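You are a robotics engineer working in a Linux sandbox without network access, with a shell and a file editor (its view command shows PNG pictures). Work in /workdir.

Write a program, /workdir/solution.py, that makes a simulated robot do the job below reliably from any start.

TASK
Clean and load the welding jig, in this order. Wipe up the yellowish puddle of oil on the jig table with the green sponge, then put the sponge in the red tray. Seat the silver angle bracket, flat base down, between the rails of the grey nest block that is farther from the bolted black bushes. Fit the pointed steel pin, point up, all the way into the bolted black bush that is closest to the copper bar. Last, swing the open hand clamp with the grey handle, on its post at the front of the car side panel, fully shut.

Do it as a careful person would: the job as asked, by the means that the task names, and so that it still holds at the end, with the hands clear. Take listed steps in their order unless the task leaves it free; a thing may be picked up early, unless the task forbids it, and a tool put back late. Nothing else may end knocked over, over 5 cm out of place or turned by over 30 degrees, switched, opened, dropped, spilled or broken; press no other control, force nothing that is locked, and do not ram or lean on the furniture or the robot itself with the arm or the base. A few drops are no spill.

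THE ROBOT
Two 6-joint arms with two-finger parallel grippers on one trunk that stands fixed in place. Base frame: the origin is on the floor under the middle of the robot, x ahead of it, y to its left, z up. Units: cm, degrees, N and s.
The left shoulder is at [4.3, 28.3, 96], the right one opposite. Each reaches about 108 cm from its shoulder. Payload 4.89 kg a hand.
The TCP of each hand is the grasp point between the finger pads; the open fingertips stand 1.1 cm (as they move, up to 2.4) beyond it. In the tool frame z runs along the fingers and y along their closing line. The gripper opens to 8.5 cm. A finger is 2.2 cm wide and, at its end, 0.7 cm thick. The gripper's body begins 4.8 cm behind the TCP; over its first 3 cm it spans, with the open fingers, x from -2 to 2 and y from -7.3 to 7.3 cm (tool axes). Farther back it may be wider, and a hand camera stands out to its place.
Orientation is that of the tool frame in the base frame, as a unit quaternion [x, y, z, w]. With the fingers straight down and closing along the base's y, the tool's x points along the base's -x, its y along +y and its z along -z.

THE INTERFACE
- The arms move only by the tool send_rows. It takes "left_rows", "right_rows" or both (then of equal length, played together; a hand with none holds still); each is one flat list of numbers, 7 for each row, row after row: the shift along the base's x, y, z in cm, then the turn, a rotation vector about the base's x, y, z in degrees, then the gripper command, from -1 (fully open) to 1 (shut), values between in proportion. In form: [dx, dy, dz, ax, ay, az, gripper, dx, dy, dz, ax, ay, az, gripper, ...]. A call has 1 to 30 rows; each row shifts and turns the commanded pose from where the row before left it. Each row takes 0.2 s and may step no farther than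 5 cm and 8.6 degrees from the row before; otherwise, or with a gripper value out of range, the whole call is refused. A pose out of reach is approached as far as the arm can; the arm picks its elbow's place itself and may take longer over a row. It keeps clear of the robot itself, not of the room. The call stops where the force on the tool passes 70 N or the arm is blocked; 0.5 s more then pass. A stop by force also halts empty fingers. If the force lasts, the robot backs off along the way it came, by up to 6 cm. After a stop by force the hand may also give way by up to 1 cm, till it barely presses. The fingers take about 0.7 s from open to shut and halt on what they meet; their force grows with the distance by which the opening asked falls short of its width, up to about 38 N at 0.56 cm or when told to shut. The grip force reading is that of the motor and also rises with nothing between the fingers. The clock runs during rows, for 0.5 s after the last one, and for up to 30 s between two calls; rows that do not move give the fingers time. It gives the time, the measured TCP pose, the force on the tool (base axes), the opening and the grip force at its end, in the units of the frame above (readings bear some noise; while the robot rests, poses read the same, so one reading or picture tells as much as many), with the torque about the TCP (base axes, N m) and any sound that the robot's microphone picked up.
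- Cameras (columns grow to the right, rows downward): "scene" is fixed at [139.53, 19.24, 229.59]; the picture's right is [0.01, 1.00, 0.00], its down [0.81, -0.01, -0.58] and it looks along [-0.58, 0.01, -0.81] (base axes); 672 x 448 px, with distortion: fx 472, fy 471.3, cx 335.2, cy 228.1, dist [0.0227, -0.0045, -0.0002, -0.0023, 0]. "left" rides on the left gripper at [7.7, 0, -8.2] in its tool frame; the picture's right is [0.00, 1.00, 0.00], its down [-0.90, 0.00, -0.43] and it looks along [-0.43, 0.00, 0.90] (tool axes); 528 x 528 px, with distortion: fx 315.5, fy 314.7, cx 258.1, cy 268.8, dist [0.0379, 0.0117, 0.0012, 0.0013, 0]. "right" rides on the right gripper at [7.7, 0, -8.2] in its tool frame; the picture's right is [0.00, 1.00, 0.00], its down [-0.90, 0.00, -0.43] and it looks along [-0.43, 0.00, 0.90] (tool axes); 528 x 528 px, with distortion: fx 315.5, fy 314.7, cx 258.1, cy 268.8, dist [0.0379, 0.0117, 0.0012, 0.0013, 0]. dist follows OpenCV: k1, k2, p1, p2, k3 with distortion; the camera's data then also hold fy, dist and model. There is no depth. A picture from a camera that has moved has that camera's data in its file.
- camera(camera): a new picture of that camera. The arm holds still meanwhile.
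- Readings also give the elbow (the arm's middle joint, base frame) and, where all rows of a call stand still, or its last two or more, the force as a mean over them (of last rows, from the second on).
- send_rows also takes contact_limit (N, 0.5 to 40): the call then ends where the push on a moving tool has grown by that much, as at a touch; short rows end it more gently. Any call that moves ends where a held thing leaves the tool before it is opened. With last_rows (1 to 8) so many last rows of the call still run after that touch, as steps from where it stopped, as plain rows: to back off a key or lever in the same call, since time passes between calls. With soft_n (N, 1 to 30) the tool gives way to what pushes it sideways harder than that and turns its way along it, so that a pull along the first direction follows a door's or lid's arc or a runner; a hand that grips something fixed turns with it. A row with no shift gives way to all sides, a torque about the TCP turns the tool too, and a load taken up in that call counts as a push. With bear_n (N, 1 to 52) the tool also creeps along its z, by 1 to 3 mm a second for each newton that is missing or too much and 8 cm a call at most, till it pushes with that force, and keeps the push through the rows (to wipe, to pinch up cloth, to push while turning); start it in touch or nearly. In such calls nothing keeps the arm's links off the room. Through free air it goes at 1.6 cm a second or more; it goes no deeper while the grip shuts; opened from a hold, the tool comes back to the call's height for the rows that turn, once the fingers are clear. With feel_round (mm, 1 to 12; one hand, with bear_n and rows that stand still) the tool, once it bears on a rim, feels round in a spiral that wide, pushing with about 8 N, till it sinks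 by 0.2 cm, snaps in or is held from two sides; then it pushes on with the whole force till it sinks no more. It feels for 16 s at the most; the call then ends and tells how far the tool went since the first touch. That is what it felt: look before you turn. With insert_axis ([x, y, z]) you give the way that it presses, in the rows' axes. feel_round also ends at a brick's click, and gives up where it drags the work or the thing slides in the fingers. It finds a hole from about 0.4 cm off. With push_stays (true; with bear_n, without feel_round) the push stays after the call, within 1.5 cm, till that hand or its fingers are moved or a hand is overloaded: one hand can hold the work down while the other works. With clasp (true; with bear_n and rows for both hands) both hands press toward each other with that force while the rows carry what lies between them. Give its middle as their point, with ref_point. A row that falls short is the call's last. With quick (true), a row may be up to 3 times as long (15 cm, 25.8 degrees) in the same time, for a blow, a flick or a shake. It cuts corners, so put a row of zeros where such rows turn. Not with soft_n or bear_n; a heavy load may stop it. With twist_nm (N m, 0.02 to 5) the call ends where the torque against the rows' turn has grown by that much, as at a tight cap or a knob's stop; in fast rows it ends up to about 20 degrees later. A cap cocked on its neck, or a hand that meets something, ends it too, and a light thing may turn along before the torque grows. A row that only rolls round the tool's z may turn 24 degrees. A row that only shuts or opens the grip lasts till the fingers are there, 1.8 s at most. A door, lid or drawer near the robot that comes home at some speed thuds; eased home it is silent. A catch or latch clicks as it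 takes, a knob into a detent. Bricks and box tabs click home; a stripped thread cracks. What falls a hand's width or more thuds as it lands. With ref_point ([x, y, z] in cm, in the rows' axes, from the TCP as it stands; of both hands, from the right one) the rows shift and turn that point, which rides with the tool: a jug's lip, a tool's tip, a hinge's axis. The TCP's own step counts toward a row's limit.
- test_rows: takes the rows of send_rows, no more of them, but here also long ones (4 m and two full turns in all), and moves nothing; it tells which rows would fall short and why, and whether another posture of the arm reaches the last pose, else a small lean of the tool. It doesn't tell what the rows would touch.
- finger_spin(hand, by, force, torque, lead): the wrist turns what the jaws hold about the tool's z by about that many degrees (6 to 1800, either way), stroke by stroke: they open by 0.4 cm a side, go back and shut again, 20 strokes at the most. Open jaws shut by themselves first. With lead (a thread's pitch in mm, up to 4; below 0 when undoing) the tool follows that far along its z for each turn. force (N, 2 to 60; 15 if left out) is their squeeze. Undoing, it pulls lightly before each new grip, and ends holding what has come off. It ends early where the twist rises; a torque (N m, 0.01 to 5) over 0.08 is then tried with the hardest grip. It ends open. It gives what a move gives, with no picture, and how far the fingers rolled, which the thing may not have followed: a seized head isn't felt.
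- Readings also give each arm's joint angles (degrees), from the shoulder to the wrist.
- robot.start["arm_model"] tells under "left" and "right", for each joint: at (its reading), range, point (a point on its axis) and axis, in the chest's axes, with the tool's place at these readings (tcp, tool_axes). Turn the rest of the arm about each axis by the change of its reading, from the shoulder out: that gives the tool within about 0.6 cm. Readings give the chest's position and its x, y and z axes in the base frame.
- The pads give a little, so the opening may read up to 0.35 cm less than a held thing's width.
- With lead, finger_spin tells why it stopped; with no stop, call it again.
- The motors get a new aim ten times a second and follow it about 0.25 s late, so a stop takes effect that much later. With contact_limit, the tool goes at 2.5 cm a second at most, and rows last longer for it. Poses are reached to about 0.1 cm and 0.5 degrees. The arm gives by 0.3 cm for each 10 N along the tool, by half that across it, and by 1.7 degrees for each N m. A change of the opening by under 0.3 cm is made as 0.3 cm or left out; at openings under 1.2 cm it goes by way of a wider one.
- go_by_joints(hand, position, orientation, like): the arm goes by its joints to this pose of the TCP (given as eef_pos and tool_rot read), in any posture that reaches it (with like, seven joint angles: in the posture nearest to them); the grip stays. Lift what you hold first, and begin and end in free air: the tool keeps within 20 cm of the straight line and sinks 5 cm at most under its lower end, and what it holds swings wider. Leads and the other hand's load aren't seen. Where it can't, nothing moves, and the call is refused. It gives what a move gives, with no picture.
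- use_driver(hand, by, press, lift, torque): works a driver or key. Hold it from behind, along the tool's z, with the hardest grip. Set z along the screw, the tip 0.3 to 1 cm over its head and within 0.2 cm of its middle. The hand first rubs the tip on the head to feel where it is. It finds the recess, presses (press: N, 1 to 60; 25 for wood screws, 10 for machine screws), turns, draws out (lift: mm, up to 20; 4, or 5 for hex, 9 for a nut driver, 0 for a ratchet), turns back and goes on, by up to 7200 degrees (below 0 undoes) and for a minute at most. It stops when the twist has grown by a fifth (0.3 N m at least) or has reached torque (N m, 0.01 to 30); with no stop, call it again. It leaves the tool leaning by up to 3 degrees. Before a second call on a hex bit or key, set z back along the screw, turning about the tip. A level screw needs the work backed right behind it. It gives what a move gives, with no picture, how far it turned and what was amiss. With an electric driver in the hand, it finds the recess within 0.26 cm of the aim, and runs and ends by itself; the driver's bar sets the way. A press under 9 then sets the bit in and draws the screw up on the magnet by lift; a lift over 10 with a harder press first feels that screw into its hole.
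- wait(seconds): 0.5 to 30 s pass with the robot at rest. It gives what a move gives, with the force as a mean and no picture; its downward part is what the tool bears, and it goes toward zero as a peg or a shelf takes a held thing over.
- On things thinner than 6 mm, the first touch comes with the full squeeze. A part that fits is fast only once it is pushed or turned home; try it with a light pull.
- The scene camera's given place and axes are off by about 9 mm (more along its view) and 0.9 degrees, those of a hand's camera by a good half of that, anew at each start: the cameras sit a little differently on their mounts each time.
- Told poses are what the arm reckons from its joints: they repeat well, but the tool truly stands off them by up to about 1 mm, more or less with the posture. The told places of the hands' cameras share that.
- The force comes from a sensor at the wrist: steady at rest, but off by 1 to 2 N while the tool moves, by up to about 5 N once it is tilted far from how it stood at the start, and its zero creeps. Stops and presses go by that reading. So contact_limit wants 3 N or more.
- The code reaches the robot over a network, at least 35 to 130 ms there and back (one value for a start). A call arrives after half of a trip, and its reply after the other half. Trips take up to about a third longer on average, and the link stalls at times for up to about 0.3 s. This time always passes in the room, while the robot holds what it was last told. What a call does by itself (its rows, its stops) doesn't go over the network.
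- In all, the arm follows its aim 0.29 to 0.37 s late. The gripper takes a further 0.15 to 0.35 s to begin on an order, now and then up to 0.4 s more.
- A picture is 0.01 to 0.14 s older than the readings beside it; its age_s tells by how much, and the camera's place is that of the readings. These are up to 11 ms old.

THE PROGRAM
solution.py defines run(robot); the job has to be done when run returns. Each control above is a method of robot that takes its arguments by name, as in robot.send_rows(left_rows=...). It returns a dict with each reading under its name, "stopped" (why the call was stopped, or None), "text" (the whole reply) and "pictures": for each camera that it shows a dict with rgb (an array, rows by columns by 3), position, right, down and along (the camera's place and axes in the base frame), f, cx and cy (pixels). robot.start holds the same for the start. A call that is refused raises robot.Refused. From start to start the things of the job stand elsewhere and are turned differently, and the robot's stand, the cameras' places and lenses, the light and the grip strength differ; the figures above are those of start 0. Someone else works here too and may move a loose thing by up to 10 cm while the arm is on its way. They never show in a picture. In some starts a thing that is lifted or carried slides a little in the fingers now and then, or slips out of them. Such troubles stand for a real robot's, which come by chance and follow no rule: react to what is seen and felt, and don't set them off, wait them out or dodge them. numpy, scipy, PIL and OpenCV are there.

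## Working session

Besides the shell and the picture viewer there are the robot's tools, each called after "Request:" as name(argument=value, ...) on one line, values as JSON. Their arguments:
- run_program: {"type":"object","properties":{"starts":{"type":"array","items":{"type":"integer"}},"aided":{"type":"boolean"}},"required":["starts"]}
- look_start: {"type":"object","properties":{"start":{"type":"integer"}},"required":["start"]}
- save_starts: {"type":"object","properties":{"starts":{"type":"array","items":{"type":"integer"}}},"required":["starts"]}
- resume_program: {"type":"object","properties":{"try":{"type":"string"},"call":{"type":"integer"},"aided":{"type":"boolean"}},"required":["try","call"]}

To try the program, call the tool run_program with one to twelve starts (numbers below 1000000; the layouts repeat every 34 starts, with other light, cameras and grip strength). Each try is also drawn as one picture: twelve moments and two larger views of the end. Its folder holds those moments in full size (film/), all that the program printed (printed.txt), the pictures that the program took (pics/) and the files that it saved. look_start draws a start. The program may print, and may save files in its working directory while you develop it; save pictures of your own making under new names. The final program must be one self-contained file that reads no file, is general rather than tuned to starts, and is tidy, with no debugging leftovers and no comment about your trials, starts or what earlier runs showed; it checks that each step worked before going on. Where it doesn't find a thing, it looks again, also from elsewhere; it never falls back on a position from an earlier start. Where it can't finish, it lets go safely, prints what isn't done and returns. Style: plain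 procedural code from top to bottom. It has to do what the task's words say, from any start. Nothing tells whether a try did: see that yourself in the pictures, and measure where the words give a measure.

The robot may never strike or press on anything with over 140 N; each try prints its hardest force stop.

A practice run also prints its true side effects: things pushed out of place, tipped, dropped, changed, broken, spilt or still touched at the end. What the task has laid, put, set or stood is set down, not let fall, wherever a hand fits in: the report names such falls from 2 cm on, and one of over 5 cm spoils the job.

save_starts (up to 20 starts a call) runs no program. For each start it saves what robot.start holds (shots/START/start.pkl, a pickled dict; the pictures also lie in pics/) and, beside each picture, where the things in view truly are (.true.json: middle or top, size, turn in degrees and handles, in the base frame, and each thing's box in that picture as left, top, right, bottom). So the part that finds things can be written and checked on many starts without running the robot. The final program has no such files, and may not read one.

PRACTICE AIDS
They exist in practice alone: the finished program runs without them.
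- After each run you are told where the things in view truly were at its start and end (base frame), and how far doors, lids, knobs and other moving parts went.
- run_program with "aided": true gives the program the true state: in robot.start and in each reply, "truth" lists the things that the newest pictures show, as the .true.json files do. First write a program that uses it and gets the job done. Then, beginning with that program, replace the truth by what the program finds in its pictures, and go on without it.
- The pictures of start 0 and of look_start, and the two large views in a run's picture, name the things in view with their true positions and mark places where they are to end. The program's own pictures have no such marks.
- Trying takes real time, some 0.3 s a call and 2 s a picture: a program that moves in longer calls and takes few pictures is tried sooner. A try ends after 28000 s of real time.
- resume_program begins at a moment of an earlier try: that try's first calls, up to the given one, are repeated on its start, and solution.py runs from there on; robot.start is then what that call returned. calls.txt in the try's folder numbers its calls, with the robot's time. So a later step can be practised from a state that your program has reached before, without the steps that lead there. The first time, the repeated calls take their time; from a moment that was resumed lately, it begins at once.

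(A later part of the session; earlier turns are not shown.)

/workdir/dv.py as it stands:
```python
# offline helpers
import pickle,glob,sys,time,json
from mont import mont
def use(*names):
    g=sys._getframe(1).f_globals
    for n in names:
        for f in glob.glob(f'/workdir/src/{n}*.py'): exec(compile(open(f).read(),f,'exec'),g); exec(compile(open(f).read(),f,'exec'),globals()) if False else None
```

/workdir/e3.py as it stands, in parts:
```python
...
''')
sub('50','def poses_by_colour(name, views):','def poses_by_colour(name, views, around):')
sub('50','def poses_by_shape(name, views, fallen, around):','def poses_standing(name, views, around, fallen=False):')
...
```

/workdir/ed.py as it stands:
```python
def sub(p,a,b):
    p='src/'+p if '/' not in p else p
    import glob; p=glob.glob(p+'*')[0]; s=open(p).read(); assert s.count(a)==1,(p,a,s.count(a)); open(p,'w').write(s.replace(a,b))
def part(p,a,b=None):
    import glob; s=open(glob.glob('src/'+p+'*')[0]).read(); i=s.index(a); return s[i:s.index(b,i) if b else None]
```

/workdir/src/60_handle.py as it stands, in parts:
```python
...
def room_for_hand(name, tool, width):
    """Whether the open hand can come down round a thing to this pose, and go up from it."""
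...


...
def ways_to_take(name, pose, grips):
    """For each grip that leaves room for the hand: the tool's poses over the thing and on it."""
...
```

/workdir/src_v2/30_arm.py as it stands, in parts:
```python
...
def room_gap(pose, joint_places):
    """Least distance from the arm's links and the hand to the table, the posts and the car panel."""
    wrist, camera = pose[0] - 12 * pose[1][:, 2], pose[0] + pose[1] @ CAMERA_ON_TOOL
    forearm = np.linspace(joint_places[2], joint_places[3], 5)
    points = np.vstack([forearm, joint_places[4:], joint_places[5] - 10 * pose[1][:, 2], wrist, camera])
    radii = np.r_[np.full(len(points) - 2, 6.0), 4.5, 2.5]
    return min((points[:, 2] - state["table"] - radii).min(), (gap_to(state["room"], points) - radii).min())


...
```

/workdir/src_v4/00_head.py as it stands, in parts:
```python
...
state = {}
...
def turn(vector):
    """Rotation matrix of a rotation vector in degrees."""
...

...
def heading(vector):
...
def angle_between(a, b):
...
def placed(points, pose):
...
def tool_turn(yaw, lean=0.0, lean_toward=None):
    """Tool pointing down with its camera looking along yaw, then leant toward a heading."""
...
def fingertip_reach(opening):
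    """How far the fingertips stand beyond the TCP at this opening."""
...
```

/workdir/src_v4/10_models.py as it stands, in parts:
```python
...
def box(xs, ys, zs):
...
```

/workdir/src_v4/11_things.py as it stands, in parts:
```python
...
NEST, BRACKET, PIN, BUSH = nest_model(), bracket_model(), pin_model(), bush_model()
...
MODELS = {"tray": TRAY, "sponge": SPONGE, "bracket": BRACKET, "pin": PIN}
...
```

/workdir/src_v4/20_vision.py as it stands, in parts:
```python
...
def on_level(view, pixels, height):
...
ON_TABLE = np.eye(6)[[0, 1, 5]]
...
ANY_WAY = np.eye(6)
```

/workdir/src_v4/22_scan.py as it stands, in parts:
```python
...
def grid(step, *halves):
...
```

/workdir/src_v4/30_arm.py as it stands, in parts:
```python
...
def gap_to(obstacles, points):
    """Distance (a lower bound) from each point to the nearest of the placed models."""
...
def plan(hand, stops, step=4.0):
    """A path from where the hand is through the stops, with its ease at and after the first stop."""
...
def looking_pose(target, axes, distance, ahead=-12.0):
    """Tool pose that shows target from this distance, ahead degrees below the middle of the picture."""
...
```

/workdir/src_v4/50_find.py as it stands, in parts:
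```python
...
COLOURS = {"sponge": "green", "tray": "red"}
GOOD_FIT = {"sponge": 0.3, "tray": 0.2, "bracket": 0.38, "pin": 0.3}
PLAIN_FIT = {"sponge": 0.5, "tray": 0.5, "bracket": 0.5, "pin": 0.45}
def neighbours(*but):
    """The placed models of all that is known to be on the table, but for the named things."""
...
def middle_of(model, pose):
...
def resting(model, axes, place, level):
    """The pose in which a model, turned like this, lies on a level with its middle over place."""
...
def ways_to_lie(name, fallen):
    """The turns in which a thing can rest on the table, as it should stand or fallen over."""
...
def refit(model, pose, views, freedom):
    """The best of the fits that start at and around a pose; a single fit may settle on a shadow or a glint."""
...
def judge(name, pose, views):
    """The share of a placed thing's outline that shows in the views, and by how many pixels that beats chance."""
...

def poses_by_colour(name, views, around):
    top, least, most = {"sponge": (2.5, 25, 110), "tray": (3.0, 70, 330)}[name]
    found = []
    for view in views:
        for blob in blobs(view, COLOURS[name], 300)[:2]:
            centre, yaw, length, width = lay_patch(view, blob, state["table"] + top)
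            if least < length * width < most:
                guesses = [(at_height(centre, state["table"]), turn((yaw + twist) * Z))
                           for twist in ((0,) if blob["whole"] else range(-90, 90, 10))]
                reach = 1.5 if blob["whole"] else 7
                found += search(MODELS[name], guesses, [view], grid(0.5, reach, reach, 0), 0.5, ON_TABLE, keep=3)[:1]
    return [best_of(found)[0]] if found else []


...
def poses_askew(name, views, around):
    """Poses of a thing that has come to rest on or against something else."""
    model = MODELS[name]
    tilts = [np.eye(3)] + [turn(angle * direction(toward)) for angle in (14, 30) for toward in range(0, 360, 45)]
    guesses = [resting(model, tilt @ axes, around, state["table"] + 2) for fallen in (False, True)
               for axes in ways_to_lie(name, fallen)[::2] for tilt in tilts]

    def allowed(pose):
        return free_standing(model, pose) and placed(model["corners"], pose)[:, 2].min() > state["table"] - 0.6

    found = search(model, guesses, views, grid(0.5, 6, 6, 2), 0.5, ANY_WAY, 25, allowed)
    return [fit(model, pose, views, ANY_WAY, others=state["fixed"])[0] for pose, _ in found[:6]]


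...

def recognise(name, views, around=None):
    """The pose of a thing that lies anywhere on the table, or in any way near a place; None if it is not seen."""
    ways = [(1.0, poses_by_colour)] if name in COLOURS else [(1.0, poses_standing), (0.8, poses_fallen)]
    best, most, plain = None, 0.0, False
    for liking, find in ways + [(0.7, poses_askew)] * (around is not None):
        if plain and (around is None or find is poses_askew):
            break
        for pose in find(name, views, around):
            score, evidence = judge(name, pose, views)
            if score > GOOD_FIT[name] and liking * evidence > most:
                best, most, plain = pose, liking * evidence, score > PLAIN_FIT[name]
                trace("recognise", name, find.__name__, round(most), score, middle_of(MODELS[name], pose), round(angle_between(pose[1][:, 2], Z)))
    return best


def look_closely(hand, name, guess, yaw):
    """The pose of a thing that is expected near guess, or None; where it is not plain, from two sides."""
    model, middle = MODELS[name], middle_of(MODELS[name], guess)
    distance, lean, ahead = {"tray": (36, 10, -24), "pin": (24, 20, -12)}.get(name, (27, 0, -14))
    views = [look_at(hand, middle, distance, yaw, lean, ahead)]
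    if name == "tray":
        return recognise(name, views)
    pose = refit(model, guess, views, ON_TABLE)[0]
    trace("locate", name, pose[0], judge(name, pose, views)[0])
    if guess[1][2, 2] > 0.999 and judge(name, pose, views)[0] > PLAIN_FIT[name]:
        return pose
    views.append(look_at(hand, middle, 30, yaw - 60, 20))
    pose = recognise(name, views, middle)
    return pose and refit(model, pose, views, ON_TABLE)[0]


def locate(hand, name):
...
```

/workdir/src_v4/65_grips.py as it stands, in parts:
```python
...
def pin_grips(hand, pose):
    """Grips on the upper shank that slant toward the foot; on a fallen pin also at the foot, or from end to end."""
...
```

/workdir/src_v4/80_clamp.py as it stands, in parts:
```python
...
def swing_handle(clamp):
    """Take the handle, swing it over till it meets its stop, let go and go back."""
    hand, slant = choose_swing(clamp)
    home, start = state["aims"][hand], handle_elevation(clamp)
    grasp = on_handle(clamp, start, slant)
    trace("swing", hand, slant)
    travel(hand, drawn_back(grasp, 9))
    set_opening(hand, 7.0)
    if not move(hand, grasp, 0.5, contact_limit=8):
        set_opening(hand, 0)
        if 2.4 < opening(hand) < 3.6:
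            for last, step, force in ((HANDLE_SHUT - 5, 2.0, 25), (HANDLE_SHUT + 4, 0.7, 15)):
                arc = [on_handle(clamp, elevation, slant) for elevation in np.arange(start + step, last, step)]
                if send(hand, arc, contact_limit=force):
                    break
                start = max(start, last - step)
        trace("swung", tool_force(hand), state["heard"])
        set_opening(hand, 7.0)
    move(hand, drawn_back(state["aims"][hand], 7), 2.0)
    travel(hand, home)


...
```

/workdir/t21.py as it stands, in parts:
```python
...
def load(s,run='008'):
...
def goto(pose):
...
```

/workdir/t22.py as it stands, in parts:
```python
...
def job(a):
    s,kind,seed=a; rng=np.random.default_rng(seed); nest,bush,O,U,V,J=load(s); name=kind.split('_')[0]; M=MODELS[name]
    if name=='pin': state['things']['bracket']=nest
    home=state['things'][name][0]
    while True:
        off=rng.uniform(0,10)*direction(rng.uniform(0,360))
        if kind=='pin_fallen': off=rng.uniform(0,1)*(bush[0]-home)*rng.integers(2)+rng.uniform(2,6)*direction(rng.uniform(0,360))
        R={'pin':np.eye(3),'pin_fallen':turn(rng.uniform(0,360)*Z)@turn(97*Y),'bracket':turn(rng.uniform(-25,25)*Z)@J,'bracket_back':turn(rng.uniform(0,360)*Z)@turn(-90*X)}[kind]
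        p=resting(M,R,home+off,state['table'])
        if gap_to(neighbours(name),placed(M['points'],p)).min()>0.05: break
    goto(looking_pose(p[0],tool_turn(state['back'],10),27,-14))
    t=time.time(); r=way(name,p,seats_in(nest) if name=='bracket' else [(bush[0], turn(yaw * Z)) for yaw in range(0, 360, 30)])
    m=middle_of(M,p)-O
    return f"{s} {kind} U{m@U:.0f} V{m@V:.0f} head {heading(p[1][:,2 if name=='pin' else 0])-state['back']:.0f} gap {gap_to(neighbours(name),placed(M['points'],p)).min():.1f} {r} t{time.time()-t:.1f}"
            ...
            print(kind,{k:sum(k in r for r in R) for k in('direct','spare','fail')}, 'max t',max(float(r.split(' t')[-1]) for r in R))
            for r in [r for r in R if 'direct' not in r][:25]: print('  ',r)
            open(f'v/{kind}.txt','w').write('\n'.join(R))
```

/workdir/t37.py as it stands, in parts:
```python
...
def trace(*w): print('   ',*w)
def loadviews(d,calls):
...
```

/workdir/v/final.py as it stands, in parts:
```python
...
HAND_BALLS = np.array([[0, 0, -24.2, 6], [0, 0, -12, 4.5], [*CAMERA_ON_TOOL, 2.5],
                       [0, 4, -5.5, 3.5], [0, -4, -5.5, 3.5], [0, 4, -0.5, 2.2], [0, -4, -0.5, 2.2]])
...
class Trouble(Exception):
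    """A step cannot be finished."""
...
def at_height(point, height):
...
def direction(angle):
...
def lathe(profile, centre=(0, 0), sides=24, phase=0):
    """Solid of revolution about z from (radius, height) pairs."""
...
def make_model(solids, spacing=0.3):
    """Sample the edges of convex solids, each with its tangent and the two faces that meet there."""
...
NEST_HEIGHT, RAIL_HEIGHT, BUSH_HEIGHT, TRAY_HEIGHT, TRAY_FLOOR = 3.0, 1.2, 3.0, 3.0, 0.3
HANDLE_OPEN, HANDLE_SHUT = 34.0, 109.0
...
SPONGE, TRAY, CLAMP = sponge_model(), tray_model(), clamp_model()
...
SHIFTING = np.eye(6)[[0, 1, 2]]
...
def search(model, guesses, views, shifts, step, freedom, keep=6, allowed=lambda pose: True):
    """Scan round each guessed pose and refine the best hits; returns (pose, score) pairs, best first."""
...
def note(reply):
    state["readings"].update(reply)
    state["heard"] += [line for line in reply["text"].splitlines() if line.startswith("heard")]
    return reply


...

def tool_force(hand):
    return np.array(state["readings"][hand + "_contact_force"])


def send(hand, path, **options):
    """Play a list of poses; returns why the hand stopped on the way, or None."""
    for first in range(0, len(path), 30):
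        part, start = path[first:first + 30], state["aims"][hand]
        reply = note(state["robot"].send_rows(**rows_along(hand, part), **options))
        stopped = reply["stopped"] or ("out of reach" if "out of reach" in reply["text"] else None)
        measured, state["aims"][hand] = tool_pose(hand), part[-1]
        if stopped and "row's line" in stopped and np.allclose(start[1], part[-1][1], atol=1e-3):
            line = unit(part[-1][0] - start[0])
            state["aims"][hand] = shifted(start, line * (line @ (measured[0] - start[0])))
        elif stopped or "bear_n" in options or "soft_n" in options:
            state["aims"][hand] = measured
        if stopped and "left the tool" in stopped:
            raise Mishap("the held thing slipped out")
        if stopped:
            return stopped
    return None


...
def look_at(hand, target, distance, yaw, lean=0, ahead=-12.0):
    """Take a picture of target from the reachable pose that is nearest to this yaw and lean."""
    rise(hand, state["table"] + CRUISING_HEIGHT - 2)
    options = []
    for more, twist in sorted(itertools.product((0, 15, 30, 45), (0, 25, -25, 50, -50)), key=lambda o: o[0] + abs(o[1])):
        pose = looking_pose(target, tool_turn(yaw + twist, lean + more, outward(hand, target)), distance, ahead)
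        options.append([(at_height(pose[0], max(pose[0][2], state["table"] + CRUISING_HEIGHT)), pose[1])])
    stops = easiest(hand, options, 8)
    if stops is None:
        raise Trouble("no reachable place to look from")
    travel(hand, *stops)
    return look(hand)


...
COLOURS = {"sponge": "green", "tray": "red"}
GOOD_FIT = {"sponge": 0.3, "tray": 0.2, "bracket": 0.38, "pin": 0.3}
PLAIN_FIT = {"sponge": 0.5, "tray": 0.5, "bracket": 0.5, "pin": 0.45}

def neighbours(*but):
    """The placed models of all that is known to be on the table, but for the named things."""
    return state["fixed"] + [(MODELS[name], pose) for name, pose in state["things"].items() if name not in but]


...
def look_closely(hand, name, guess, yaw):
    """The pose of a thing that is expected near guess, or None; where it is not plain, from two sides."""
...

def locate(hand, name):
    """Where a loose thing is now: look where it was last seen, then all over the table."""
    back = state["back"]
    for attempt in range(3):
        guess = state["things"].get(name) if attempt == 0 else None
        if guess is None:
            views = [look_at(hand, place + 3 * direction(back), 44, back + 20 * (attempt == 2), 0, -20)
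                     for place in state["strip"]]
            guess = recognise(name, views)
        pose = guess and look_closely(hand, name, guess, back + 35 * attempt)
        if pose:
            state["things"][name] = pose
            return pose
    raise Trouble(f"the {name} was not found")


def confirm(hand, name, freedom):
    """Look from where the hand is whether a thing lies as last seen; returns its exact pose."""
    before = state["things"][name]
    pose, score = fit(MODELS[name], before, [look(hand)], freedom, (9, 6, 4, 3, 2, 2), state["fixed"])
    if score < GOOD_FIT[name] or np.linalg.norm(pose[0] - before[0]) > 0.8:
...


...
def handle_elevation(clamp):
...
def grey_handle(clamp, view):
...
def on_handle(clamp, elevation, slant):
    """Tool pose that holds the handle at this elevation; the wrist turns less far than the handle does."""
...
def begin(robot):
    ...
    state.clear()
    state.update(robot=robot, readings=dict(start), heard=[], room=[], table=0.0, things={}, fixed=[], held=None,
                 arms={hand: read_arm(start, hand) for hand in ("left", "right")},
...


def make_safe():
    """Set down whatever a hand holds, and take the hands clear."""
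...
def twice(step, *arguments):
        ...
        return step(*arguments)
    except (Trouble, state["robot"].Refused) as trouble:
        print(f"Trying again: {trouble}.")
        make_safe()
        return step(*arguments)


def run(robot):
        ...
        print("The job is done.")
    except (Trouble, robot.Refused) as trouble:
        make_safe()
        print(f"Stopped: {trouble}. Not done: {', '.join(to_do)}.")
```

```bash
cd /workdir && python3 - <<'E'
from ed import *
sub('50','def poses_by_colour(name, views, around):','def poses_by_colour(name, views):')
sub('50','''    guesses = [resting(model, tilt @ axes, around, state["table"] + 2) for fallen in (False, True)
               for axes in ways_to_lie(name, fallen)[::2] for tilt in tilts]
''','''    guesses = [resting(model, tilt @ axes, tile, state["table"] + 2) for fallen in (False, True)
               for axes in ways_to_lie(name, fallen)[::2] for tilt in tilts for tile in box((-5, 5), (-5, 5), (0,)) + around]
''')
sub('50','grid(0.5, 6, 6, 2), 0.5, ANY_WAY, 25, allowed)','grid(0.5, 5, 5, 2), 0.5, ANY_WAY, 30, allowed)')
sub('50',part('50','def recognise','def look_closely'),'''def recognise(name, views, around=None, not_at=()):
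    """The pose of a thing that lies anywhere on the table, or in any way near a place; None if it is not seen."""
    ways = [(1.0, poses_by_colour)] if name in COLOURS else [(1.0, poses_standing), (0.8, poses_fallen)]
    best, most, plain = None, 0.0, False
    for liking, find in ways + [(0.7, poses_askew)] * (around is not None):
        if plain and (around is None or find is poses_askew):
            break
        for pose in find(name, views) if find is poses_by_colour else find(name, views, around):
            if any(np.linalg.norm(middle_of(MODELS[name], pose) - place) < 3 for place in not_at):
                continue
            score, evidence = judge(name, pose, views)
            if score > GOOD_FIT[name] and liking * evidence > most:
                best, most, plain = pose, liking * evidence, score > PLAIN_FIT[name]
                trace("recognise", name, find.__name__, round(most), score, middle_of(MODELS[name], pose), round(angle_between(pose[1][:, 2], Z)))
    return best


''')
E
python3 t41.py | tail -60; sed -i 's/    print(c\[.d.\],name/    print(p and round(judge(name,refit(MODELS[name],p,V,ON_TABLE)[0],V)[0],2),c["d"],name/' t43.py; sed -i 's/^def trace.*/def trace(*w): pass/' t37.py
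```

```text
runs/018_start92 pin [131, 134] [86.1, -6.5, 72.2] 98
runs/018_start92 pin [159, 162] [57.5, -2.1, 72.2] 98
runs/019_start35 bracket [70, 73] [62.1, 5.2, 72.8] 0
runs/019_start35 bracket [92, 95] [60.9, 8.2, 72.8] 0
runs/019_start35 bracket [114, 117] [58.4, 16.3, 77.0] 5
runs/019_start35 bracket [139, 142] [60.9, 8.5, 72.8] 0
runs/019_start35 pin [234, 237] [81.0, -14.2, 72.2] 98
runs/019_start35 pin [255, 258] [81.0, -14.1, 72.2] 98
runs/019_start35 pin [275, 278] [80.6, -13.6, 72.2] 98
runs/019_start35 pin [296, 299] [93.8, -13.4, 72.2] 98
runs/019_start35 pin [325, 328] [53.4, -12.5, 72.2] 98
runs/019_start35 pin [346, 349] [73.8, -18.4, 72.2] 98
runs/019_start68 bracket [70, 73] [62.9, 9.8, 72.8] 0
runs/019_start68 bracket [92, 95] [64.0, 18.8, 72.8] 0
runs/019_start68 bracket [128, 131] [63.5, 19.9, 74.7] 32
runs/019_start68 bracket [148, 151] [63.5, 19.9, 74.7] 32
runs/019_start68 bracket [168, 171] [63.5, 19.9, 74.7] 32
runs/019_start68 bracket [188, 191] [63.5, 19.9, 74.7] 32
runs/019_start68 bracket [208, 211] [63.5, 19.9, 74.7] 32
runs/019_start68 bracket [229, 232] [63.5, 19.9, 74.7] 32
runs/019_start68 bracket [249, 252] [63.5, 19.9, 74.7] 32
runs/019_start68 bracket [268, 271] [63.5, 19.9, 74.7] 32
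runs/019_start68 bracket [289, 292] [63.5, 19.9, 74.7] 32
runs/019_start68 bracket [310, 313] [63.5, 19.9, 74.7] 32
runs/019_start68 bracket [331, 334] [63.5, 19.9, 74.7] 32
runs/019_start68 bracket [342, 345] [63.5, 19.9, 74.7] 32
runs/019_start68 bracket [363, 366] [63.5, 19.9, 74.7] 32
runs/019_start68 bracket [374, 377] [63.5, 19.9, 74.7] 32
runs/019_start68 bracket [395, 398] [63.5, 19.9, 74.7] 32
runs/019_start68 pin [437, 440] [99.7, -25.5, 72.2] 98
runs/019_start68 pin [476, 479] [83.1, -19.2, 72.2] 98
runs/019_start68 pin [498, 501] [88.7, -12.3, 72.2] 98
runs/019_start68 pin [527, 530] [54.7, -4.9, 72.2] 98
runs/019_start68 pin [549, 552] [92.2, -9.3, 72.2] 98
runs/019_start68 pin [578, 581] [54.3, -4.6, 72.2] 98
runs/019_start68 pin [600, 603] [78.0, -9.4, 72.2] 98
runs/019_start96 bracket [71, 74] [58.6, -40.8, 77.1] 7
runs/019_start96 bracket [93, 96] [55.0, -47.2, 72.8] 0
runs/019_start96 bracket [114, 117] [57.1, -46.6, 72.8] 0
runs/019_start96 bracket [125, 128] [55.2, -53.7, 72.8] 0
runs/019_start96 bracket [147, 150] [55.9, -46.0, 74.3] 25
runs/019_start96 bracket [289, 292] [59.9, -35.9, 76.8] 3
runs/019_start96 pin [337, 340] [48.9, -86.1, 72.2] 98
runs/019_start96 pin [361, 364] [52.3, -84.9, 72.2] 98
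runs/019_start96 pin [385, 388] [55.7, -86.4, 72.2] 98
runs/019_start96 pin [400, 403] [55.7, -86.4, 72.2] 98
runs/019_start96 pin [415, 418] [55.7, -86.4, 72.2] 98
runs/019_start96 pin [430, 433] [55.7, -86.4, 72.2] 98
runs/019_start96 pin [446, 449] [55.7, -86.4, 72.2] 98
runs/019_start96 pin [461, 464] [55.7, -86.4, 72.2] 98
runs/019_start96 pin [476, 479] [55.7, -86.4, 72.2] 98
runs/019_start96 pin [491, 494] [55.7, -86.4, 72.2] 98
runs/019_start96 pin [506, 509] [55.7, -86.4, 72.2] 98
runs/019_start96 pin [521, 524] [55.7, -86.4, 72.2] 98
runs/019_start96 pin [536, 539] [55.7, -86.4, 72.2] 98
runs/019_start96 pin [551, 554] [55.7, -86.4, 72.2] 98
runs/019_start96 pin [566, 569] [55.7, -86.4, 72.2] 98
runs/019_start96 pin [582, 585] [55.7, -86.4, 72.2] 98
runs/019_start96 pin [598, 601] [55.7, -86.4, 72.2] 98
201
```

```bash
cd /workdir && cat > t43.py <<'E'
exec(open('t37.py').read().split("if __name__=='__main__':\n    V=load")[0])
from multiprocessing import Pool
cases=[c for c in pickle.load(open('v/cases.pkl','rb')) if len(c['calls'])>1 and not('019_start68' in c['d'] and 150<c['calls'][0]<400) and not('019_start96' in c['d'] and c['calls'][0]>400)]
cases.append(dict(d='runs/019_start68',name='bracket',calls=[113,116],truth=dict(centre=[63.5,19.9,74.7],tilt=32)))
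def job(c):
    V=loadviews(c['d'],c['calls']); t=c['truth']; ctr=np.array(t['centre']); name=c['name']
    around=on_level(V[1],np.array([264,269-315*np.tan(np.radians(12))]),state['table']+2)[0]
    t0=time.time(); p=recognise(name,V,around); s=p and round(judge(name,refit(MODELS[name],p,V,ON_TABLE)[0],V)[0],2)
    return f"{c['d'][5:]} {name} {c['calls'][0]} tilt {t['tilt']} off {np.linalg.norm(around-ctr):.1f} -> {s} err {p and round(np.linalg.norm(middle_of(MODELS[name],p)-ctr),2)} {p and round(angle_between(p[1][:,2],Z))} {time.time()-t0:.0f}s"
with Pool(2) as P:
    for r in P.imap(job,cases): print(r)
E
OMP_NUM_THREADS=1 python3 t43.py
```

```text
016_start15 pin 138 tilt 0 off 5.2 -> 0.68 err 0.13 2 26s
016_start17 bracket 137 tilt 0 off 6.9 -> 0.6 err 0.15 0 7s
016_start17 bracket 158 tilt 44 off 2.7 -> 0.55 err 0.25 43 50s
016_start17 pin 204 tilt 98 off 3.1 -> 0.49 err 0.14 97 5s
016_start17 pin 221 tilt 98 off 0.9 -> 0.52 err 0.12 97 4s
016_start17 pin 252 tilt 98 off 2.1 -> 0.56 err 0.1 97 4s
016_start17 pin 274 tilt 98 off 3.2 -> 0.58 err 0.23 98 27s
016_start30 bracket 104 tilt 0 off 7.6 -> 0.67 err 0.11 0 8s
016_start30 bracket 127 tilt 0 off 2.4 -> 0.66 err 0.06 0 7s
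016_start30 pin 183 tilt 98 off 5.2 -> 0.58 err 0.08 97 4s
016_start30 pin 207 tilt 98 off 1.1 -> 0.6 err 0.06 97 4s
016_start32 bracket 150 tilt 0 off 2.8 -> 0.6 err 0.23 0 7s
016_start32 bracket 161 tilt 0 off 4.9 -> 0.59 err 0.23 0 7s
016_start32 pin 263 tilt 98 off 2.0 -> 0.49 err 0.19 97 28s
016_start32 pin 287 tilt 98 off 49.7 -> None err None None 26s
016_start32 pin 295 tilt 98 off 2.1 -> 0.48 err 0.25 97 27s
016_start8 bracket 89 tilt 0 off 7.8 -> 0.58 err 0.12 0 7s
017_start30 bracket 86 tilt 0 off 4.7 -> 0.66 err 0.1 0 7s
017_start32 bracket 142 tilt 0 off 6.6 -> 0.58 err 0.19 0 7s
017_start32 bracket 162 tilt 0 off 6.2 -> 0.59 err 0.14 0 7s
017_start32 pin 235 tilt 98 off 3.8 -> 0.54 err 0.09 97 5s
017_start32 pin 261 tilt 98 off 7.1 -> 0.59 err 0.26 97 4s
017_start8 bracket 97 tilt 32 off 2.6 -> 0.58 err 0.19 31 51s
017_start8 bracket 120 tilt 15 off 4.0 -> 0.61 err 0.1 20 51s
017_start8 pin 174 tilt 98 off 8.5 -> 0.57 err 0.06 97 4s
017_start8 pin 196 tilt 98 off 6.1 -> 0.49 err 0.36 100 27s
017_start8 pin 217 tilt 98 off 1.1 -> 0.49 err 0.08 97 5s
017_start8 pin 239 tilt 98 off 1.1 -> 0.53 err 0.35 97 5s
017_start8 pin 260 tilt 98 off 1.2 -> 0.54 err 0.35 97 4s
017_start8 pin 286 tilt 98 off 6.1 -> 0.45 err 0.11 97 5s
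018_start92 pin 131 tilt 98 off 2.3 -> 0.65 err 0.13 97 4s
018_start92 pin 159 tilt 98 off 1.0 -> 0.65 err 0.11 97 4s
019_start35 bracket 70 tilt 0 off 5.8 -> 0.59 err 0.15 0 7s
019_start35 bracket 92 tilt 0 off 5.3 -> 0.58 err 0.09 0 7s
019_start35 bracket 114 tilt 5 off 5.5 -> 0.65 err 0.11 4 49s
019_start35 bracket 139 tilt 0 off 6.1 -> 0.58 err 0.2 0 7s
019_start35 pin 234 tilt 98 off 13.8 -> 0.57 err 0.52 97 26s
019_start35 pin 255 tilt 98 off 1.7 -> 0.5 err 0.6 97 5s
019_start35 pin 275 tilt 98 off 2.0 -> 0.53 err 0.43 97 5s
019_start35 pin 296 tilt 98 off 5.4 -> 0.5 err 0.08 97 5s
019_start35 pin 325 tilt 98 off 0.9 -> 0.55 err 0.13 97 4s
019_start35 pin 346 tilt 98 off 7.7 -> 0.56 err 0.11 97 4s
019_start68 bracket 70 tilt 0 off 6.5 -> 0.66 err 0.05 0 7s
019_start68 bracket 92 tilt 0 off 10.7 -> 0.62 err 0.07 0 7s
019_start68 bracket 128 tilt 32 off 16.4 -> 0.39 err 16.52 0 52s
019_start68 bracket 148 tilt 32 off 16.7 -> 0.39 err 16.18 0 51s
019_start68 pin 437 tilt 98 off 14.3 -> 0.7 err 0.09 97 4s
019_start68 pin 476 tilt 98 off 1.3 -> 0.61 err 0.07 97 4s
019_start68 pin 498 tilt 98 off 5.8 -> 0.6 err 0.05 97 4s
019_start68 pin 527 tilt 98 off 1.2 -> 0.6 err 0.07 97 4s
019_start68 pin 549 tilt 98 off 6.6 -> 0.56 err 0.06 97 4s
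019_start68 pin 578 tilt 98 off 1.2 -> 0.59 err 0.08 97 4s
019_start68 pin 600 tilt 98 off 8.3 -> 0.61 err 0.06 97 4s
019_start96 bracket 71 tilt 7 off 7.1 -> 0.65 err 0.06 5 50s
019_start96 bracket 93 tilt 0 off 4.5 -> 0.64 err 0.02 0 7s
019_start96 bracket 114 tilt 0 off 9.9 -> 0.63 err 0.06 0 7s
019_start96 bracket 125 tilt 0 off 7.9 -> 0.62 err 0.14 0 8s
019_start96 bracket 147 tilt 25 off 8.8 -> 0.64 err 0.18 25 50s
019_start96 bracket 289 tilt 3 off 5.1 -> 0.74 err 0.07 3 48s
019_start96 pin 337 tilt 98 off 13.3 -> 0.64 err 0.03 97 4s
019_start96 pin 361 tilt 98 off 8.0 -> 0.56 err 0.38 97 27s
019_start96 pin 385 tilt 98 off 1.5 -> 0.53 err 0.04 97 4s
019_start96 pin 400 tilt 98 off 1.5 -> 0.54 err 0.02 97 3s
019_start68 bracket 113 tilt 32 off 7.9 -> 0.59 err 0.21 31 50s
```

```bash
cd /workdir && python3 - <<'E'
from ed import *
sub('50',part('50','GOOD_FIT = ','\n\ndef neighbours'),'''# Shares of a thing's outline that have to show: for a sighting, to go by it, and to look no further.
GOOD_FIT = {"sponge": 0.3, "tray": 0.2, "bracket": 0.38, "pin": 0.3}
SURE_FIT = {"sponge": 0.3, "tray": 0.2, "bracket": 0.45, "pin": 0.38}
PLAIN_FIT = {"sponge": 0.5, "tray": 0.5, "bracket": 0.5, "pin": 0.45}
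''')
sub('50','''    pose = recognise(name, views, middle)
    return pose and refit(model, pose, views, ON_TABLE)[0]
''','''    pose = recognise(name, views, middle)
    pose = pose and refit(model, pose, views, ON_TABLE)[0]
    return pose if pose and judge(name, pose, views)[0] > SURE_FIT[name] else None
''')
sub('50',part('50','def locate','def confirm'),'''def guesses_at(hand, name):
    """Where to look for a thing: where it was last seen, where a look over the table shows it, by each fixed part."""
    back, tried = state["back"], []
    if name in state["things"]:
        yield state["things"][name]
    for twist in (0, 20, -20):
        views = [look_at(hand, place + 3 * direction(back), 44, back + twist, 0, -20) for place in state["strip"]]
        guess = recognise(name, views, not_at=tried)
        if guess:
            tried.append(middle_of(MODELS[name], guess))
            yield guess
    for _, (place, axes) in state["fixed"]:
        yield at_height(place, state["table"]) - 3 * direction(back), axes


def locate(hand, name):
    """Where a loose thing is now."""
    for guess, twist in zip(guesses_at(hand, name), itertools.cycle((0, 35, 70))):
        pose = look_closely(hand, name, guess, state["back"] + twist)
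        if pose:
            state["things"][name] = pose
            return pose
    raise Trouble(f"the {name} was not found")


''')
# tidy
sub('30','''    state["heard"] += [line for line in reply["text"].splitlines() if line.startswith("heard")]
''','')
sub('30',part('30','def tool_force','def send'),'')
sub('80','''        trace("swung", tool_force(hand), state["heard"])
''','')
sub('90',part('90','    state.update(robot=robot','                 arms='),'''    state.update(robot=robot, readings=dict(start), room=[], table=0.0, things={}, fixed=[], blocked=[], held=None,
''')
E
cat dev/rec.py | head -60; python3 final.py v/final.py
```

```text
import pickle as _pk, time as _tm, traceback as _tb
np.set_printoptions(precision=2,suppress=True,linewidth=170)
_run=run; _out=[]
def trace(*w): _out.append('[%d] '%(len(state['robot'].log)-1)+' '.join(str(np.round(x,2)) if isinstance(x,(float,np.floating)) else str(x) for x in w))
class _Rec:
    def __init__(s,robot): s._r=robot; s.start=robot.start; s.Refused=robot.Refused; s.log=[('start',{},s._strip(robot.start))]; s.tr={}
    def _strip(s,r): return {**r,'pictures':{k:{a:b for a,b in p.items() if a!='rgb'} for k,p in r.get('pictures',{}).items()}} if isinstance(r,dict) else r
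    def __getattr__(s,n):
        def f(**k):
            r=getattr(s._r,n)(**k); s.log.append((n,k,s._strip(r)))
            if n!='test_rows' and r.get('stopped') and 'as much as was asked' not in r['stopped']: trace('STOP:',r['stopped'])
            for l in r.get('text','').splitlines():
                if n!='test_rows' and not l.startswith(('left_','right_','chest','clock','right joints','left joints','taken','stopped')): trace('TEXT:',l)
                if n=='test_rows' and 'short' in l: trace('test:',l[:130])
            for t in r.get('truth',[]):
                if 'centre' in t and 'clamp' not in t['name']:
                    c=np.array(t['centre']); o=s.tr.get(t['name'])
                    if o is not None and np.linalg.norm(c-o)>.5 and not (state.get('held') and state['held'] in t['name']): trace('TRUTH moved',t['name'],o,c,t.get('yaw'),t.get('tilt'))
                    s.tr[t['name']]=c
                    if n=='camera' and not state.get('held') and ('gusset' in t['name'] or 'locating' in t['name']) and (s.tr.get('c'+t['name']) is None or np.linalg.norm(c-s.tr['c'+t['name']])>.3): s.tr['c'+t['name']]=c; trace('TRUTH seen',t['name'],c,t.get('yaw'),t.get('tilt'))
                    if n=='camera' and state.get('held') and state['held'] in t['name']:
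                        h=k['camera']; P=held_pose(h); T=tool_pose(h)
                        trace('   truth held',(c-middle_of(MODELS[state['held']],P))@T[1],'yaw',t.get('yaw'),'tilt',t.get('tilt'),'est yaw',round(heading(P[1][:,0]),1),'tilt',round(angle_between(P[1][:,2],Z),1))
            return r
        return f
def run(robot):
    r=_Rec(robot); t=_tm.process_time(); end='ok'
    try: _run(r)
    except Exception as e: _out.append(_tb.format_exc()); end='EXC '+repr(e)
    _pk.dump(r.log,open('log.pkl','wb')); open('out.txt','w').write('\n'.join(_out)+'\n')
    _pk.dump({k:v for k,v in state.items() if k not in('robot','readings','fixed','room')}|{'fixedposes':[p for m,p in state['fixed']]},open('state.pkl','wb'))
    print(end,'cpu',round(_tm.process_time()-t))
lines 1833 long [(177, 126), (197, 121), (588, 126), (778, 121), (792, 122), (816, 121), (1027, 124), (1043, 125), (1341, 124), (1388, 136), (1684, 127), (1741, 124), (1827, 129)]
```

```bash
cd /workdir && cat > t56.py <<'E'
# geometric coverage only: for fallen pins near the fixed parts, is there room for any grip?
exec(open('t21.py').read().split("if __name__")[0])
nest,bush,O,U,V,J=load(1); state['things']['bracket']=nest; rng=np.random.default_rng(0); home=state['things']['pin'][0]
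def more(pose,alongs,leans,depth,twists=(0,)):
    axis=pose[1][:,2]; out=[]
    for along,lean,(toward) in itertools.product(alongs,leans,twists):
        axes=tool_turn(heading(-axis),lean,heading(-axis)+toward)
        tip=pose[0]+along*axis+Z*(1.1*abs(axes[2,0])-depth)
        out.append((tip-axes[:,2]*fingertip_reach(1.8),axes))
    return out
N=0; c=dict(now=0,alongs=0,narrow=0,high=0,all=0,all2=0); bad=[]
while N<400:
    off=rng.uniform(0,1)*(bush[0]-home)+rng.uniform(0,5)*direction(rng.uniform(0,360))
    p=resting(PIN,turn(rng.uniform(0,360)*Z)@turn(97*Y),home+off,state['table'])
    if gap_to(neighbours('pin'),placed(PIN['points'],p)).min()<0.02: continue
    N+=1
    if ways_to_take('pin',p,pin_grips('right',p)): continue
    c['now']+=1; L=(0,15,-15,30,-30,45,-45)
    f=lambda tools,w: not any(room_for_hand('pin',t,w) for t in tools)
    c['alongs']+=f(more(p,(0.6,2,4.7,6),L,.85),3.0); c['narrow']+=f(more(p,(1.4,5.1),L,.85),2.3); c['high']+=f(more(p,(1.4,5.1),L,.35),3.0)
    c['all']+=f(more(p,(0.6,1.4,5.1,6),L,.35),2.3); c['all2']+=f(more(p,(0.6,1.4,5.1,6),L,.35,(0,90)),2.3)
print(N,c)
E
python3 t56.py
```

```text
400 {'now': 1, 'alongs': 1, 'narrow': 0, 'high': 1, 'all': 0, 'all2': 0}
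```

```bash
cd /workdir && cat > t57.py <<'E'
exec(open('t22.py').read().split("if __name__=='__main__':\n    kinds")[0])
def way(name,pose,goals):
    state['things'][name]=pose
    G=pin_grips('right',pose); T=ways_to_take(name,pose,G); E=[round(plan('right',t,8.0)[1]) for t in T]
    return f'room {len(T)} ease {E} '+str([(round(angle_between(t[1][1][:,2],-Z)),round(heading(-t[1][1][:,0]))) for t in T])
want=['U52 V0 head -157','U52 V1 head 132','U52 V-4 head -143','U53 V-6 head -178','U50 V-6 head -186']
for s in (0,1,29,32):
    for i in range(12):
        r=job((s,'pin_fallen',1000*s+i))
        if any(w in r for w in want): print(r)
E
python3 t57.py
```

```text
0 pin_fallen U52 V0 head -157 gap 0.1 room 11 ease [-99, -99, -99, -99, -99, -99, -99, -99, -99, -99, -99] [(30, 68), (20, 68), (45, -112), (30, -112), (10, 68), (0, 68), (0, -112), (25, 68), (25, -112), (45, -112), (40, 158)] t0.1
1 pin_fallen U52 V1 head 132 gap 0.9 room 25 ease [-99, -99, -99, -99, -99, -99, -99, -99, -99, -99, -99, -99, -99, -99, -99, -99, -99, -99, -99, -99, -99, -99, -99, -99, -99] [(20, -3), (10, -3), (0, -3), (0, 177), (25, -3), (25, 177), (45, 177), (30, -3), (20, -3), (45, 177), (30, 177), (10, -3), (0, -3), (0, 177), (25, -3), (25, 177), (45, 177), (0, -93), (0, 87), (20, -93), (20, 87), (20, -93), (20, 87), (40, 87), (40, -93)] t0.2
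29 pin_fallen U52 V-4 head -143 gap 0.9 room 20 ease [-99, -99, -99, -99, -99, -99, -99, -99, -99, -99, -99, -99, -99, -99, -99, -99, -99, -99, -99, -99] [(30, 82), (20, 82), (45, -98), (30, -98), (10, 82), (25, 82), (25, -98), (10, 82), (0, 82), (0, -98), (25, 82), (25, -98), (0, -8), (0, 172), (20, -8), (20, 172), (20, -8), (20, 172), (40, 172), (40, -8)] t0.2
29 pin_fallen U53 V-6 head -178 gap 0.5 room 12 ease [-99, -99, -99, -99, -99, -99, -99, -99, -99, -99, -99, -99] [(30, 47), (20, 47), (45, -133), (30, -133), (10, 47), (0, 47), (0, -133), (25, 47), (25, -133), (20, -43), (20, 137), (40, 137)] t0.1
32 pin_fallen U50 V-6 head -186 gap 2.5 room 27 ease [-99, -99, -99, -99, -99, -99, -99, -99, -99, -99, -99, -99, -99, -99, -99, -99, -99, -99, -99, -99, -99, -99, -99, -99, -99, -99, -99] [(30, 39), (20, 39), (45, -141), (30, -141), (10, 39), (0, 39), (0, -141), (25, 39), (25, -141), (30, 39), (20, 39), (45, -141), (30, -141), (10, 39), (0, 39), (0, -141), (25, 39), (25, -141), (45, -141), (0, -51), (0, 129), (20, -51), (20, 129), (20, -51), (20, 129), (40, 129), (40, -51)] t0.3
```

```bash
cd /workdir && python3 - <<'E'
s=open('t22.py').read()
s=s.replace("    goto(looking_pose(p[0],tool_turn(state['back'],10),27,-14))\n","""    global travel,look,rise
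    travel=lambda hand,*stops: goto(stops[-1]); look=lambda hand:None; rise=lambda *a:None
    look_at('right',middle_of(M,p),30,state['back']-60,20)
""")
s=s.replace("for r in [r for r in R if 'direct' not in r][:25]","for r in [r for r in R if 'fail' in r][:25]")
open('t22.py','w').write(s)
E
OMP_NUM_THREADS=1 timeout 560 python3 t22.py pin_fallen,bracket,pin 12
```

```text
pin_fallen {'direct': 68, 'spare': 16, 'fail': 0} max t 24.3
bracket {'direct': 84, 'spare': 0, 'fail': 0} max t 0.5
pin {'direct': 84, 'spare': 0, 'fail': 0} max t 19.7
```

```bash
cd /workdir && (OMP_NUM_THREADS=1 timeout 500 python3 t22.py bracket_back 6 &) ; awk 'length>120 {print FILENAME": "$0}' src/*.py | grep -v "trace("; sleep 100
```

```text
src/11_things.py:         solids.append(np.array([[side * x, y, z] for x in (3.83, 4.04) for y, z in ((-1.06, 0.3), (2.33, 0.3), (2.33, 3.2))]))
src/11_things.py:     return make_model([lathe([(1.97, 0), (1.97, BUSH_HEIGHT)]), lathe([(0.88, BUSH_HEIGHT), (0.88, BUSH_HEIGHT + 0.02)]),
src/30_arm.py:     centres = np.vstack([np.linspace(joint_places[2], joint_places[3], 5), joint_places[4:], placed(HAND_BALLS[:, :3], pose)])
src/30_arm.py:     for more, twist in sorted(itertools.product((0, 15, 30, 45), (0, 25, -25, 50, -50)), key=lambda o: o[0] + abs(o[1])):
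src/40_survey.py:     for hand, twist in ((None, 0), ("right", 0), ("left", 0), ("right", 45), ("left", -45), ("right", -90), ("left", 90)):
src/40_survey.py:             depth = np.clip((np.percentile(redness[patch], 70) - redness[patch]) / np.ptp(redness[patch]) - 0.25, 0, 0.4)
src/50_find.py:             guesses[np.argmax(merits)] += [resting(model, axes, tile, state["table"]) for axes in ways_to_lie(name, fallen)]
src/50_find.py:                for axes in ways_to_lie(name, fallen)[::2] for tilt in tilts for tile in box((-5, 5), (-5, 5), (0,)) + around]
src/65_grips.py:     for leans, yaws in (((15, 0, 30, -15, -30), (90, -90)), ((0, -15, 15, -28, 28), (0, 180)), ((45, -45, -60), (90, -90))):
src/65_grips.py:             lying = max([axes for fallen in (False, True) for axes in ways_to_lie(name, fallen)], key=lambda axes: axes[2] @ pose[1][2])
src/80_clamp.py:     found = search(CLAMP, guesses, [view], grid(0.75, 4.5, 4.5, 4.5), 0.75, SHIFTING, 12, lambda pose: grey_handle(pose, view))
src/80_clamp.py:         arc = [on_handle(clamp, elevation, slant) for elevation in np.linspace(handle_elevation(clamp), HANDLE_SHUT + 4, 6)]
src/90_run.py:         for step, *arguments in ((wipe_oil, puddle), (stow_sponge,), (seat_bracket, nest), (fit_pin, bush), (shut_clamp, clamp)):
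bracket_back {'direct': 28, 'spare': 5, 'fail': 9} max t 3.7
   0 bracket_back U16 V-7 head -112 gap 5.7 fail   NONE t1.5
   15 bracket_back U24 V-11 head -136 gap 5.4 fail   NONE t1.3
   24 bracket_back U22 V-13 head -85 gap 8.1 fail   NONE t1.9
   24 bracket_back U14 V-16 head -97 gap 9.0 fail   NONE t2.0
   28 bracket_back U29 V-6 head 136 gap 1.1 fail   NONE t3.7
   29 bracket_back U26 V-16 head -146 gap 5.8 fail   NONE t1.3
   29 bracket_back U20 V-11 head -127 gap 9.5 fail   NONE t1.4
   29 bracket_back U22 V-1 head -29 gap 3.9 fail   NONE t1.4
   32 bracket_back U20 V-12 head -68 gap 9.4 fail   NONE t1.8
```

```bash
cd /workdir && python3 - <<'E'
from ed import *
sub('11','''        solids.append(np.array([[side * x, y, z] for x in (3.83, 4.04) for y, z in ((-1.06, 0.3), (2.33, 0.3), (2.33, 3.2))]))
''','''        solids.append(np.array([[side * x, y, z] for x in (3.83, 4.04)
                                for y, z in ((-1.06, 0.3), (2.33, 0.3), (2.33, 3.2))]))
''')
sub('11','''    return make_model([lathe([(1.97, 0), (1.97, BUSH_HEIGHT)]), lathe([(0.88, BUSH_HEIGHT), (0.88, BUSH_HEIGHT + 0.02)]),
''','''    return make_model([lathe([(1.97, 0), (1.97, BUSH_HEIGHT)]),
                       lathe([(0.88, BUSH_HEIGHT), (0.88, BUSH_HEIGHT + 0.02)]),
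''')
sub('30','''    centres = np.vstack([np.linspace(joint_places[2], joint_places[3], 5), joint_places[4:], placed(HAND_BALLS[:, :3], pose)])
''','''    forearm = np.linspace(joint_places[2], joint_places[3], 5)
    centres = np.vstack([forearm, joint_places[4:], placed(HAND_BALLS[:, :3], pose)])
''')
sub('30','''    options = []
    for more, twist in sorted(itertools.product((0, 15, 30, 45), (0, 25, -25, 50, -50)), key=lambda o: o[0] + abs(o[1])):
''','''    changes, options = itertools.product((0, 15, 30, 45), (0, 25, -25, 50, -50)), []
    for more, twist in sorted(changes, key=lambda change: change[0] + abs(change[1])):
''')
sub('40','''    for hand, twist in ((None, 0), ("right", 0), ("left", 0), ("right", 45), ("left", -45), ("right", -90), ("left", 90)):
''','''    turns = ((None, 0), ("right", 0), ("left", 0), ("right", 45), ("left", -45), ("right", -90), ("left", 90))
    for hand, twist in turns:
''')
sub('40','''            depth = np.clip((np.percentile(redness[patch], 70) - redness[patch]) / np.ptp(redness[patch]) - 0.25, 0, 0.4)
''','''            values = redness[patch]
            depth = np.clip((np.percentile(values, 70) - values) / np.ptp(values) - 0.25, 0, 0.4)
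''')
sub('50','''            guesses[np.argmax(merits)] += [resting(model, axes, tile, state["table"]) for axes in ways_to_lie(name, fallen)]
''','''            guesses[np.argmax(merits)] += [resting(model, axes, tile, state["table"])
                                           for axes in ways_to_lie(name, fallen)]
''')
sub('50','''    guesses = [resting(model, tilt @ axes, tile, state["table"] + 2) for fallen in (False, True)
               for axes in ways_to_lie(name, fallen)[::2] for tilt in tilts for tile in box((-5, 5), (-5, 5), (0,)) + around]
''','''    tiles = box((-5, 5), (-5, 5), (0,)) + around
    guesses = [resting(model, tilt @ axes, tile, state["table"] + 2) for fallen in (False, True)
               for axes in ways_to_lie(name, fallen)[::2] for tilt in tilts for tile in tiles]
''')
sub('65','''    for leans, yaws in (((15, 0, 30, -15, -30), (90, -90)), ((0, -15, 15, -28, 28), (0, 180)), ((45, -45, -60), (90, -90))):
''','''    for leans, yaws in (((15, 0, 30, -15, -30), (90, -90)), ((0, -15, 15, -28, 28), (0, 180)),
                        ((45, -45, 60, -60, 85, -85), (90, -90))):
''')
sub('65','''            lying = max([axes for fallen in (False, True) for axes in ways_to_lie(name, fallen)], key=lambda axes: axes[2] @ pose[1][2])
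''','''            lying = max(ways_to_lie(name, False) + ways_to_lie(name, True), key=lambda axes: axes[2] @ pose[1][2])
''')
sub('80','''    found = search(CLAMP, guesses, [view], grid(0.75, 4.5, 4.5, 4.5), 0.75, SHIFTING, 12, lambda pose: grey_handle(pose, view))
''','''    found = search(CLAMP, guesses, [view], grid(0.75, 4.5, 4.5, 4.5), 0.75, SHIFTING, 12,
                   lambda pose: grey_handle(pose, view))
''')
sub('80','''        arc = [on_handle(clamp, elevation, slant) for elevation in np.linspace(handle_elevation(clamp), HANDLE_SHUT + 4, 6)]
''','''        elevations = np.linspace(handle_elevation(clamp), HANDLE_SHUT + 4, 6)
        arc = [on_handle(clamp, elevation, slant) for elevation in elevations]
''')
sub('90','''        for step, *arguments in ((wipe_oil, puddle), (stow_sponge,), (seat_bracket, nest), (fit_pin, bush), (shut_clamp, clamp)):
''','''        steps = ((wipe_oil, puddle), (stow_sponge,), (seat_bracket, nest), (fit_pin, bush), (shut_clamp, clamp))
        for step, *arguments in steps:
''')
E
OMP_NUM_THREADS=1 timeout 500 python3 t22.py bracket_back 6; python3 final.py v/final.py
```

```text
bracket_back {'direct': 35, 'spare': 6, 'fail': 1} max t 4.9
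   28 bracket_back U29 V-6 head 136 gap 1.1 fail   NONE t4.9
lines 1844 long []
```

```bash
cd /workdir && cut -d' ' -f9- v/bracket_back.txt | awk '{print $1,$2,$3,$4,$5}' | sort | uniq -c
```

```text
      1 direct th8.0 lean 29->59 yaw
      1 direct th8.0 lean 29->60 yaw
      5 direct th8.0 lean 30->59 yaw
      6 direct th8.0 lean 45->44 yaw
      3 direct th8.0 lean 45->45 yaw
      9 direct th8.0 lean 59->29 yaw
      1 direct th8.0 lean 59->30 yaw
      9 direct th8.0 lean 60->29 yaw
      1 fail NONE t4.9  
      1 spare th8.0 lean 30->29 yaw
      5 spare th8.0 lean 4->4 yaw
```

```bash
cd /workdir && python3 - <<'E'
from ed import *
sub('90','''    except (Trouble, state["robot"].Refused) as trouble:
        print(f"Trying again: {trouble}.")
''','''    except Exception as trouble:
        trace(__import__("traceback").format_exc())
        print(f"Trying again: {trouble}.")
''')
sub('90','''    except (Trouble, robot.Refused) as trouble:
        make_safe()
        print(f"Stopped: {trouble}. Not done: {', '.join(to_do)}.")
''','''    except Exception as trouble:
        trace(__import__("traceback").format_exc())
        print(f"Stopped: {trouble}. Not done: {', '.join(to_do)}.")
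        make_safe()
''')
E
python3 final.py v/final.py && ./mk.sh && cat mk.sh
```

```text
lines 1844 long []
#!/bin/bash
cd /workdir; if [ "$1" = final ]; then cat src/*.py > solution.py; else cat src/*.py dev/rec.py $1 > solution.py; fi; python3 -m py_compile solution.py
```

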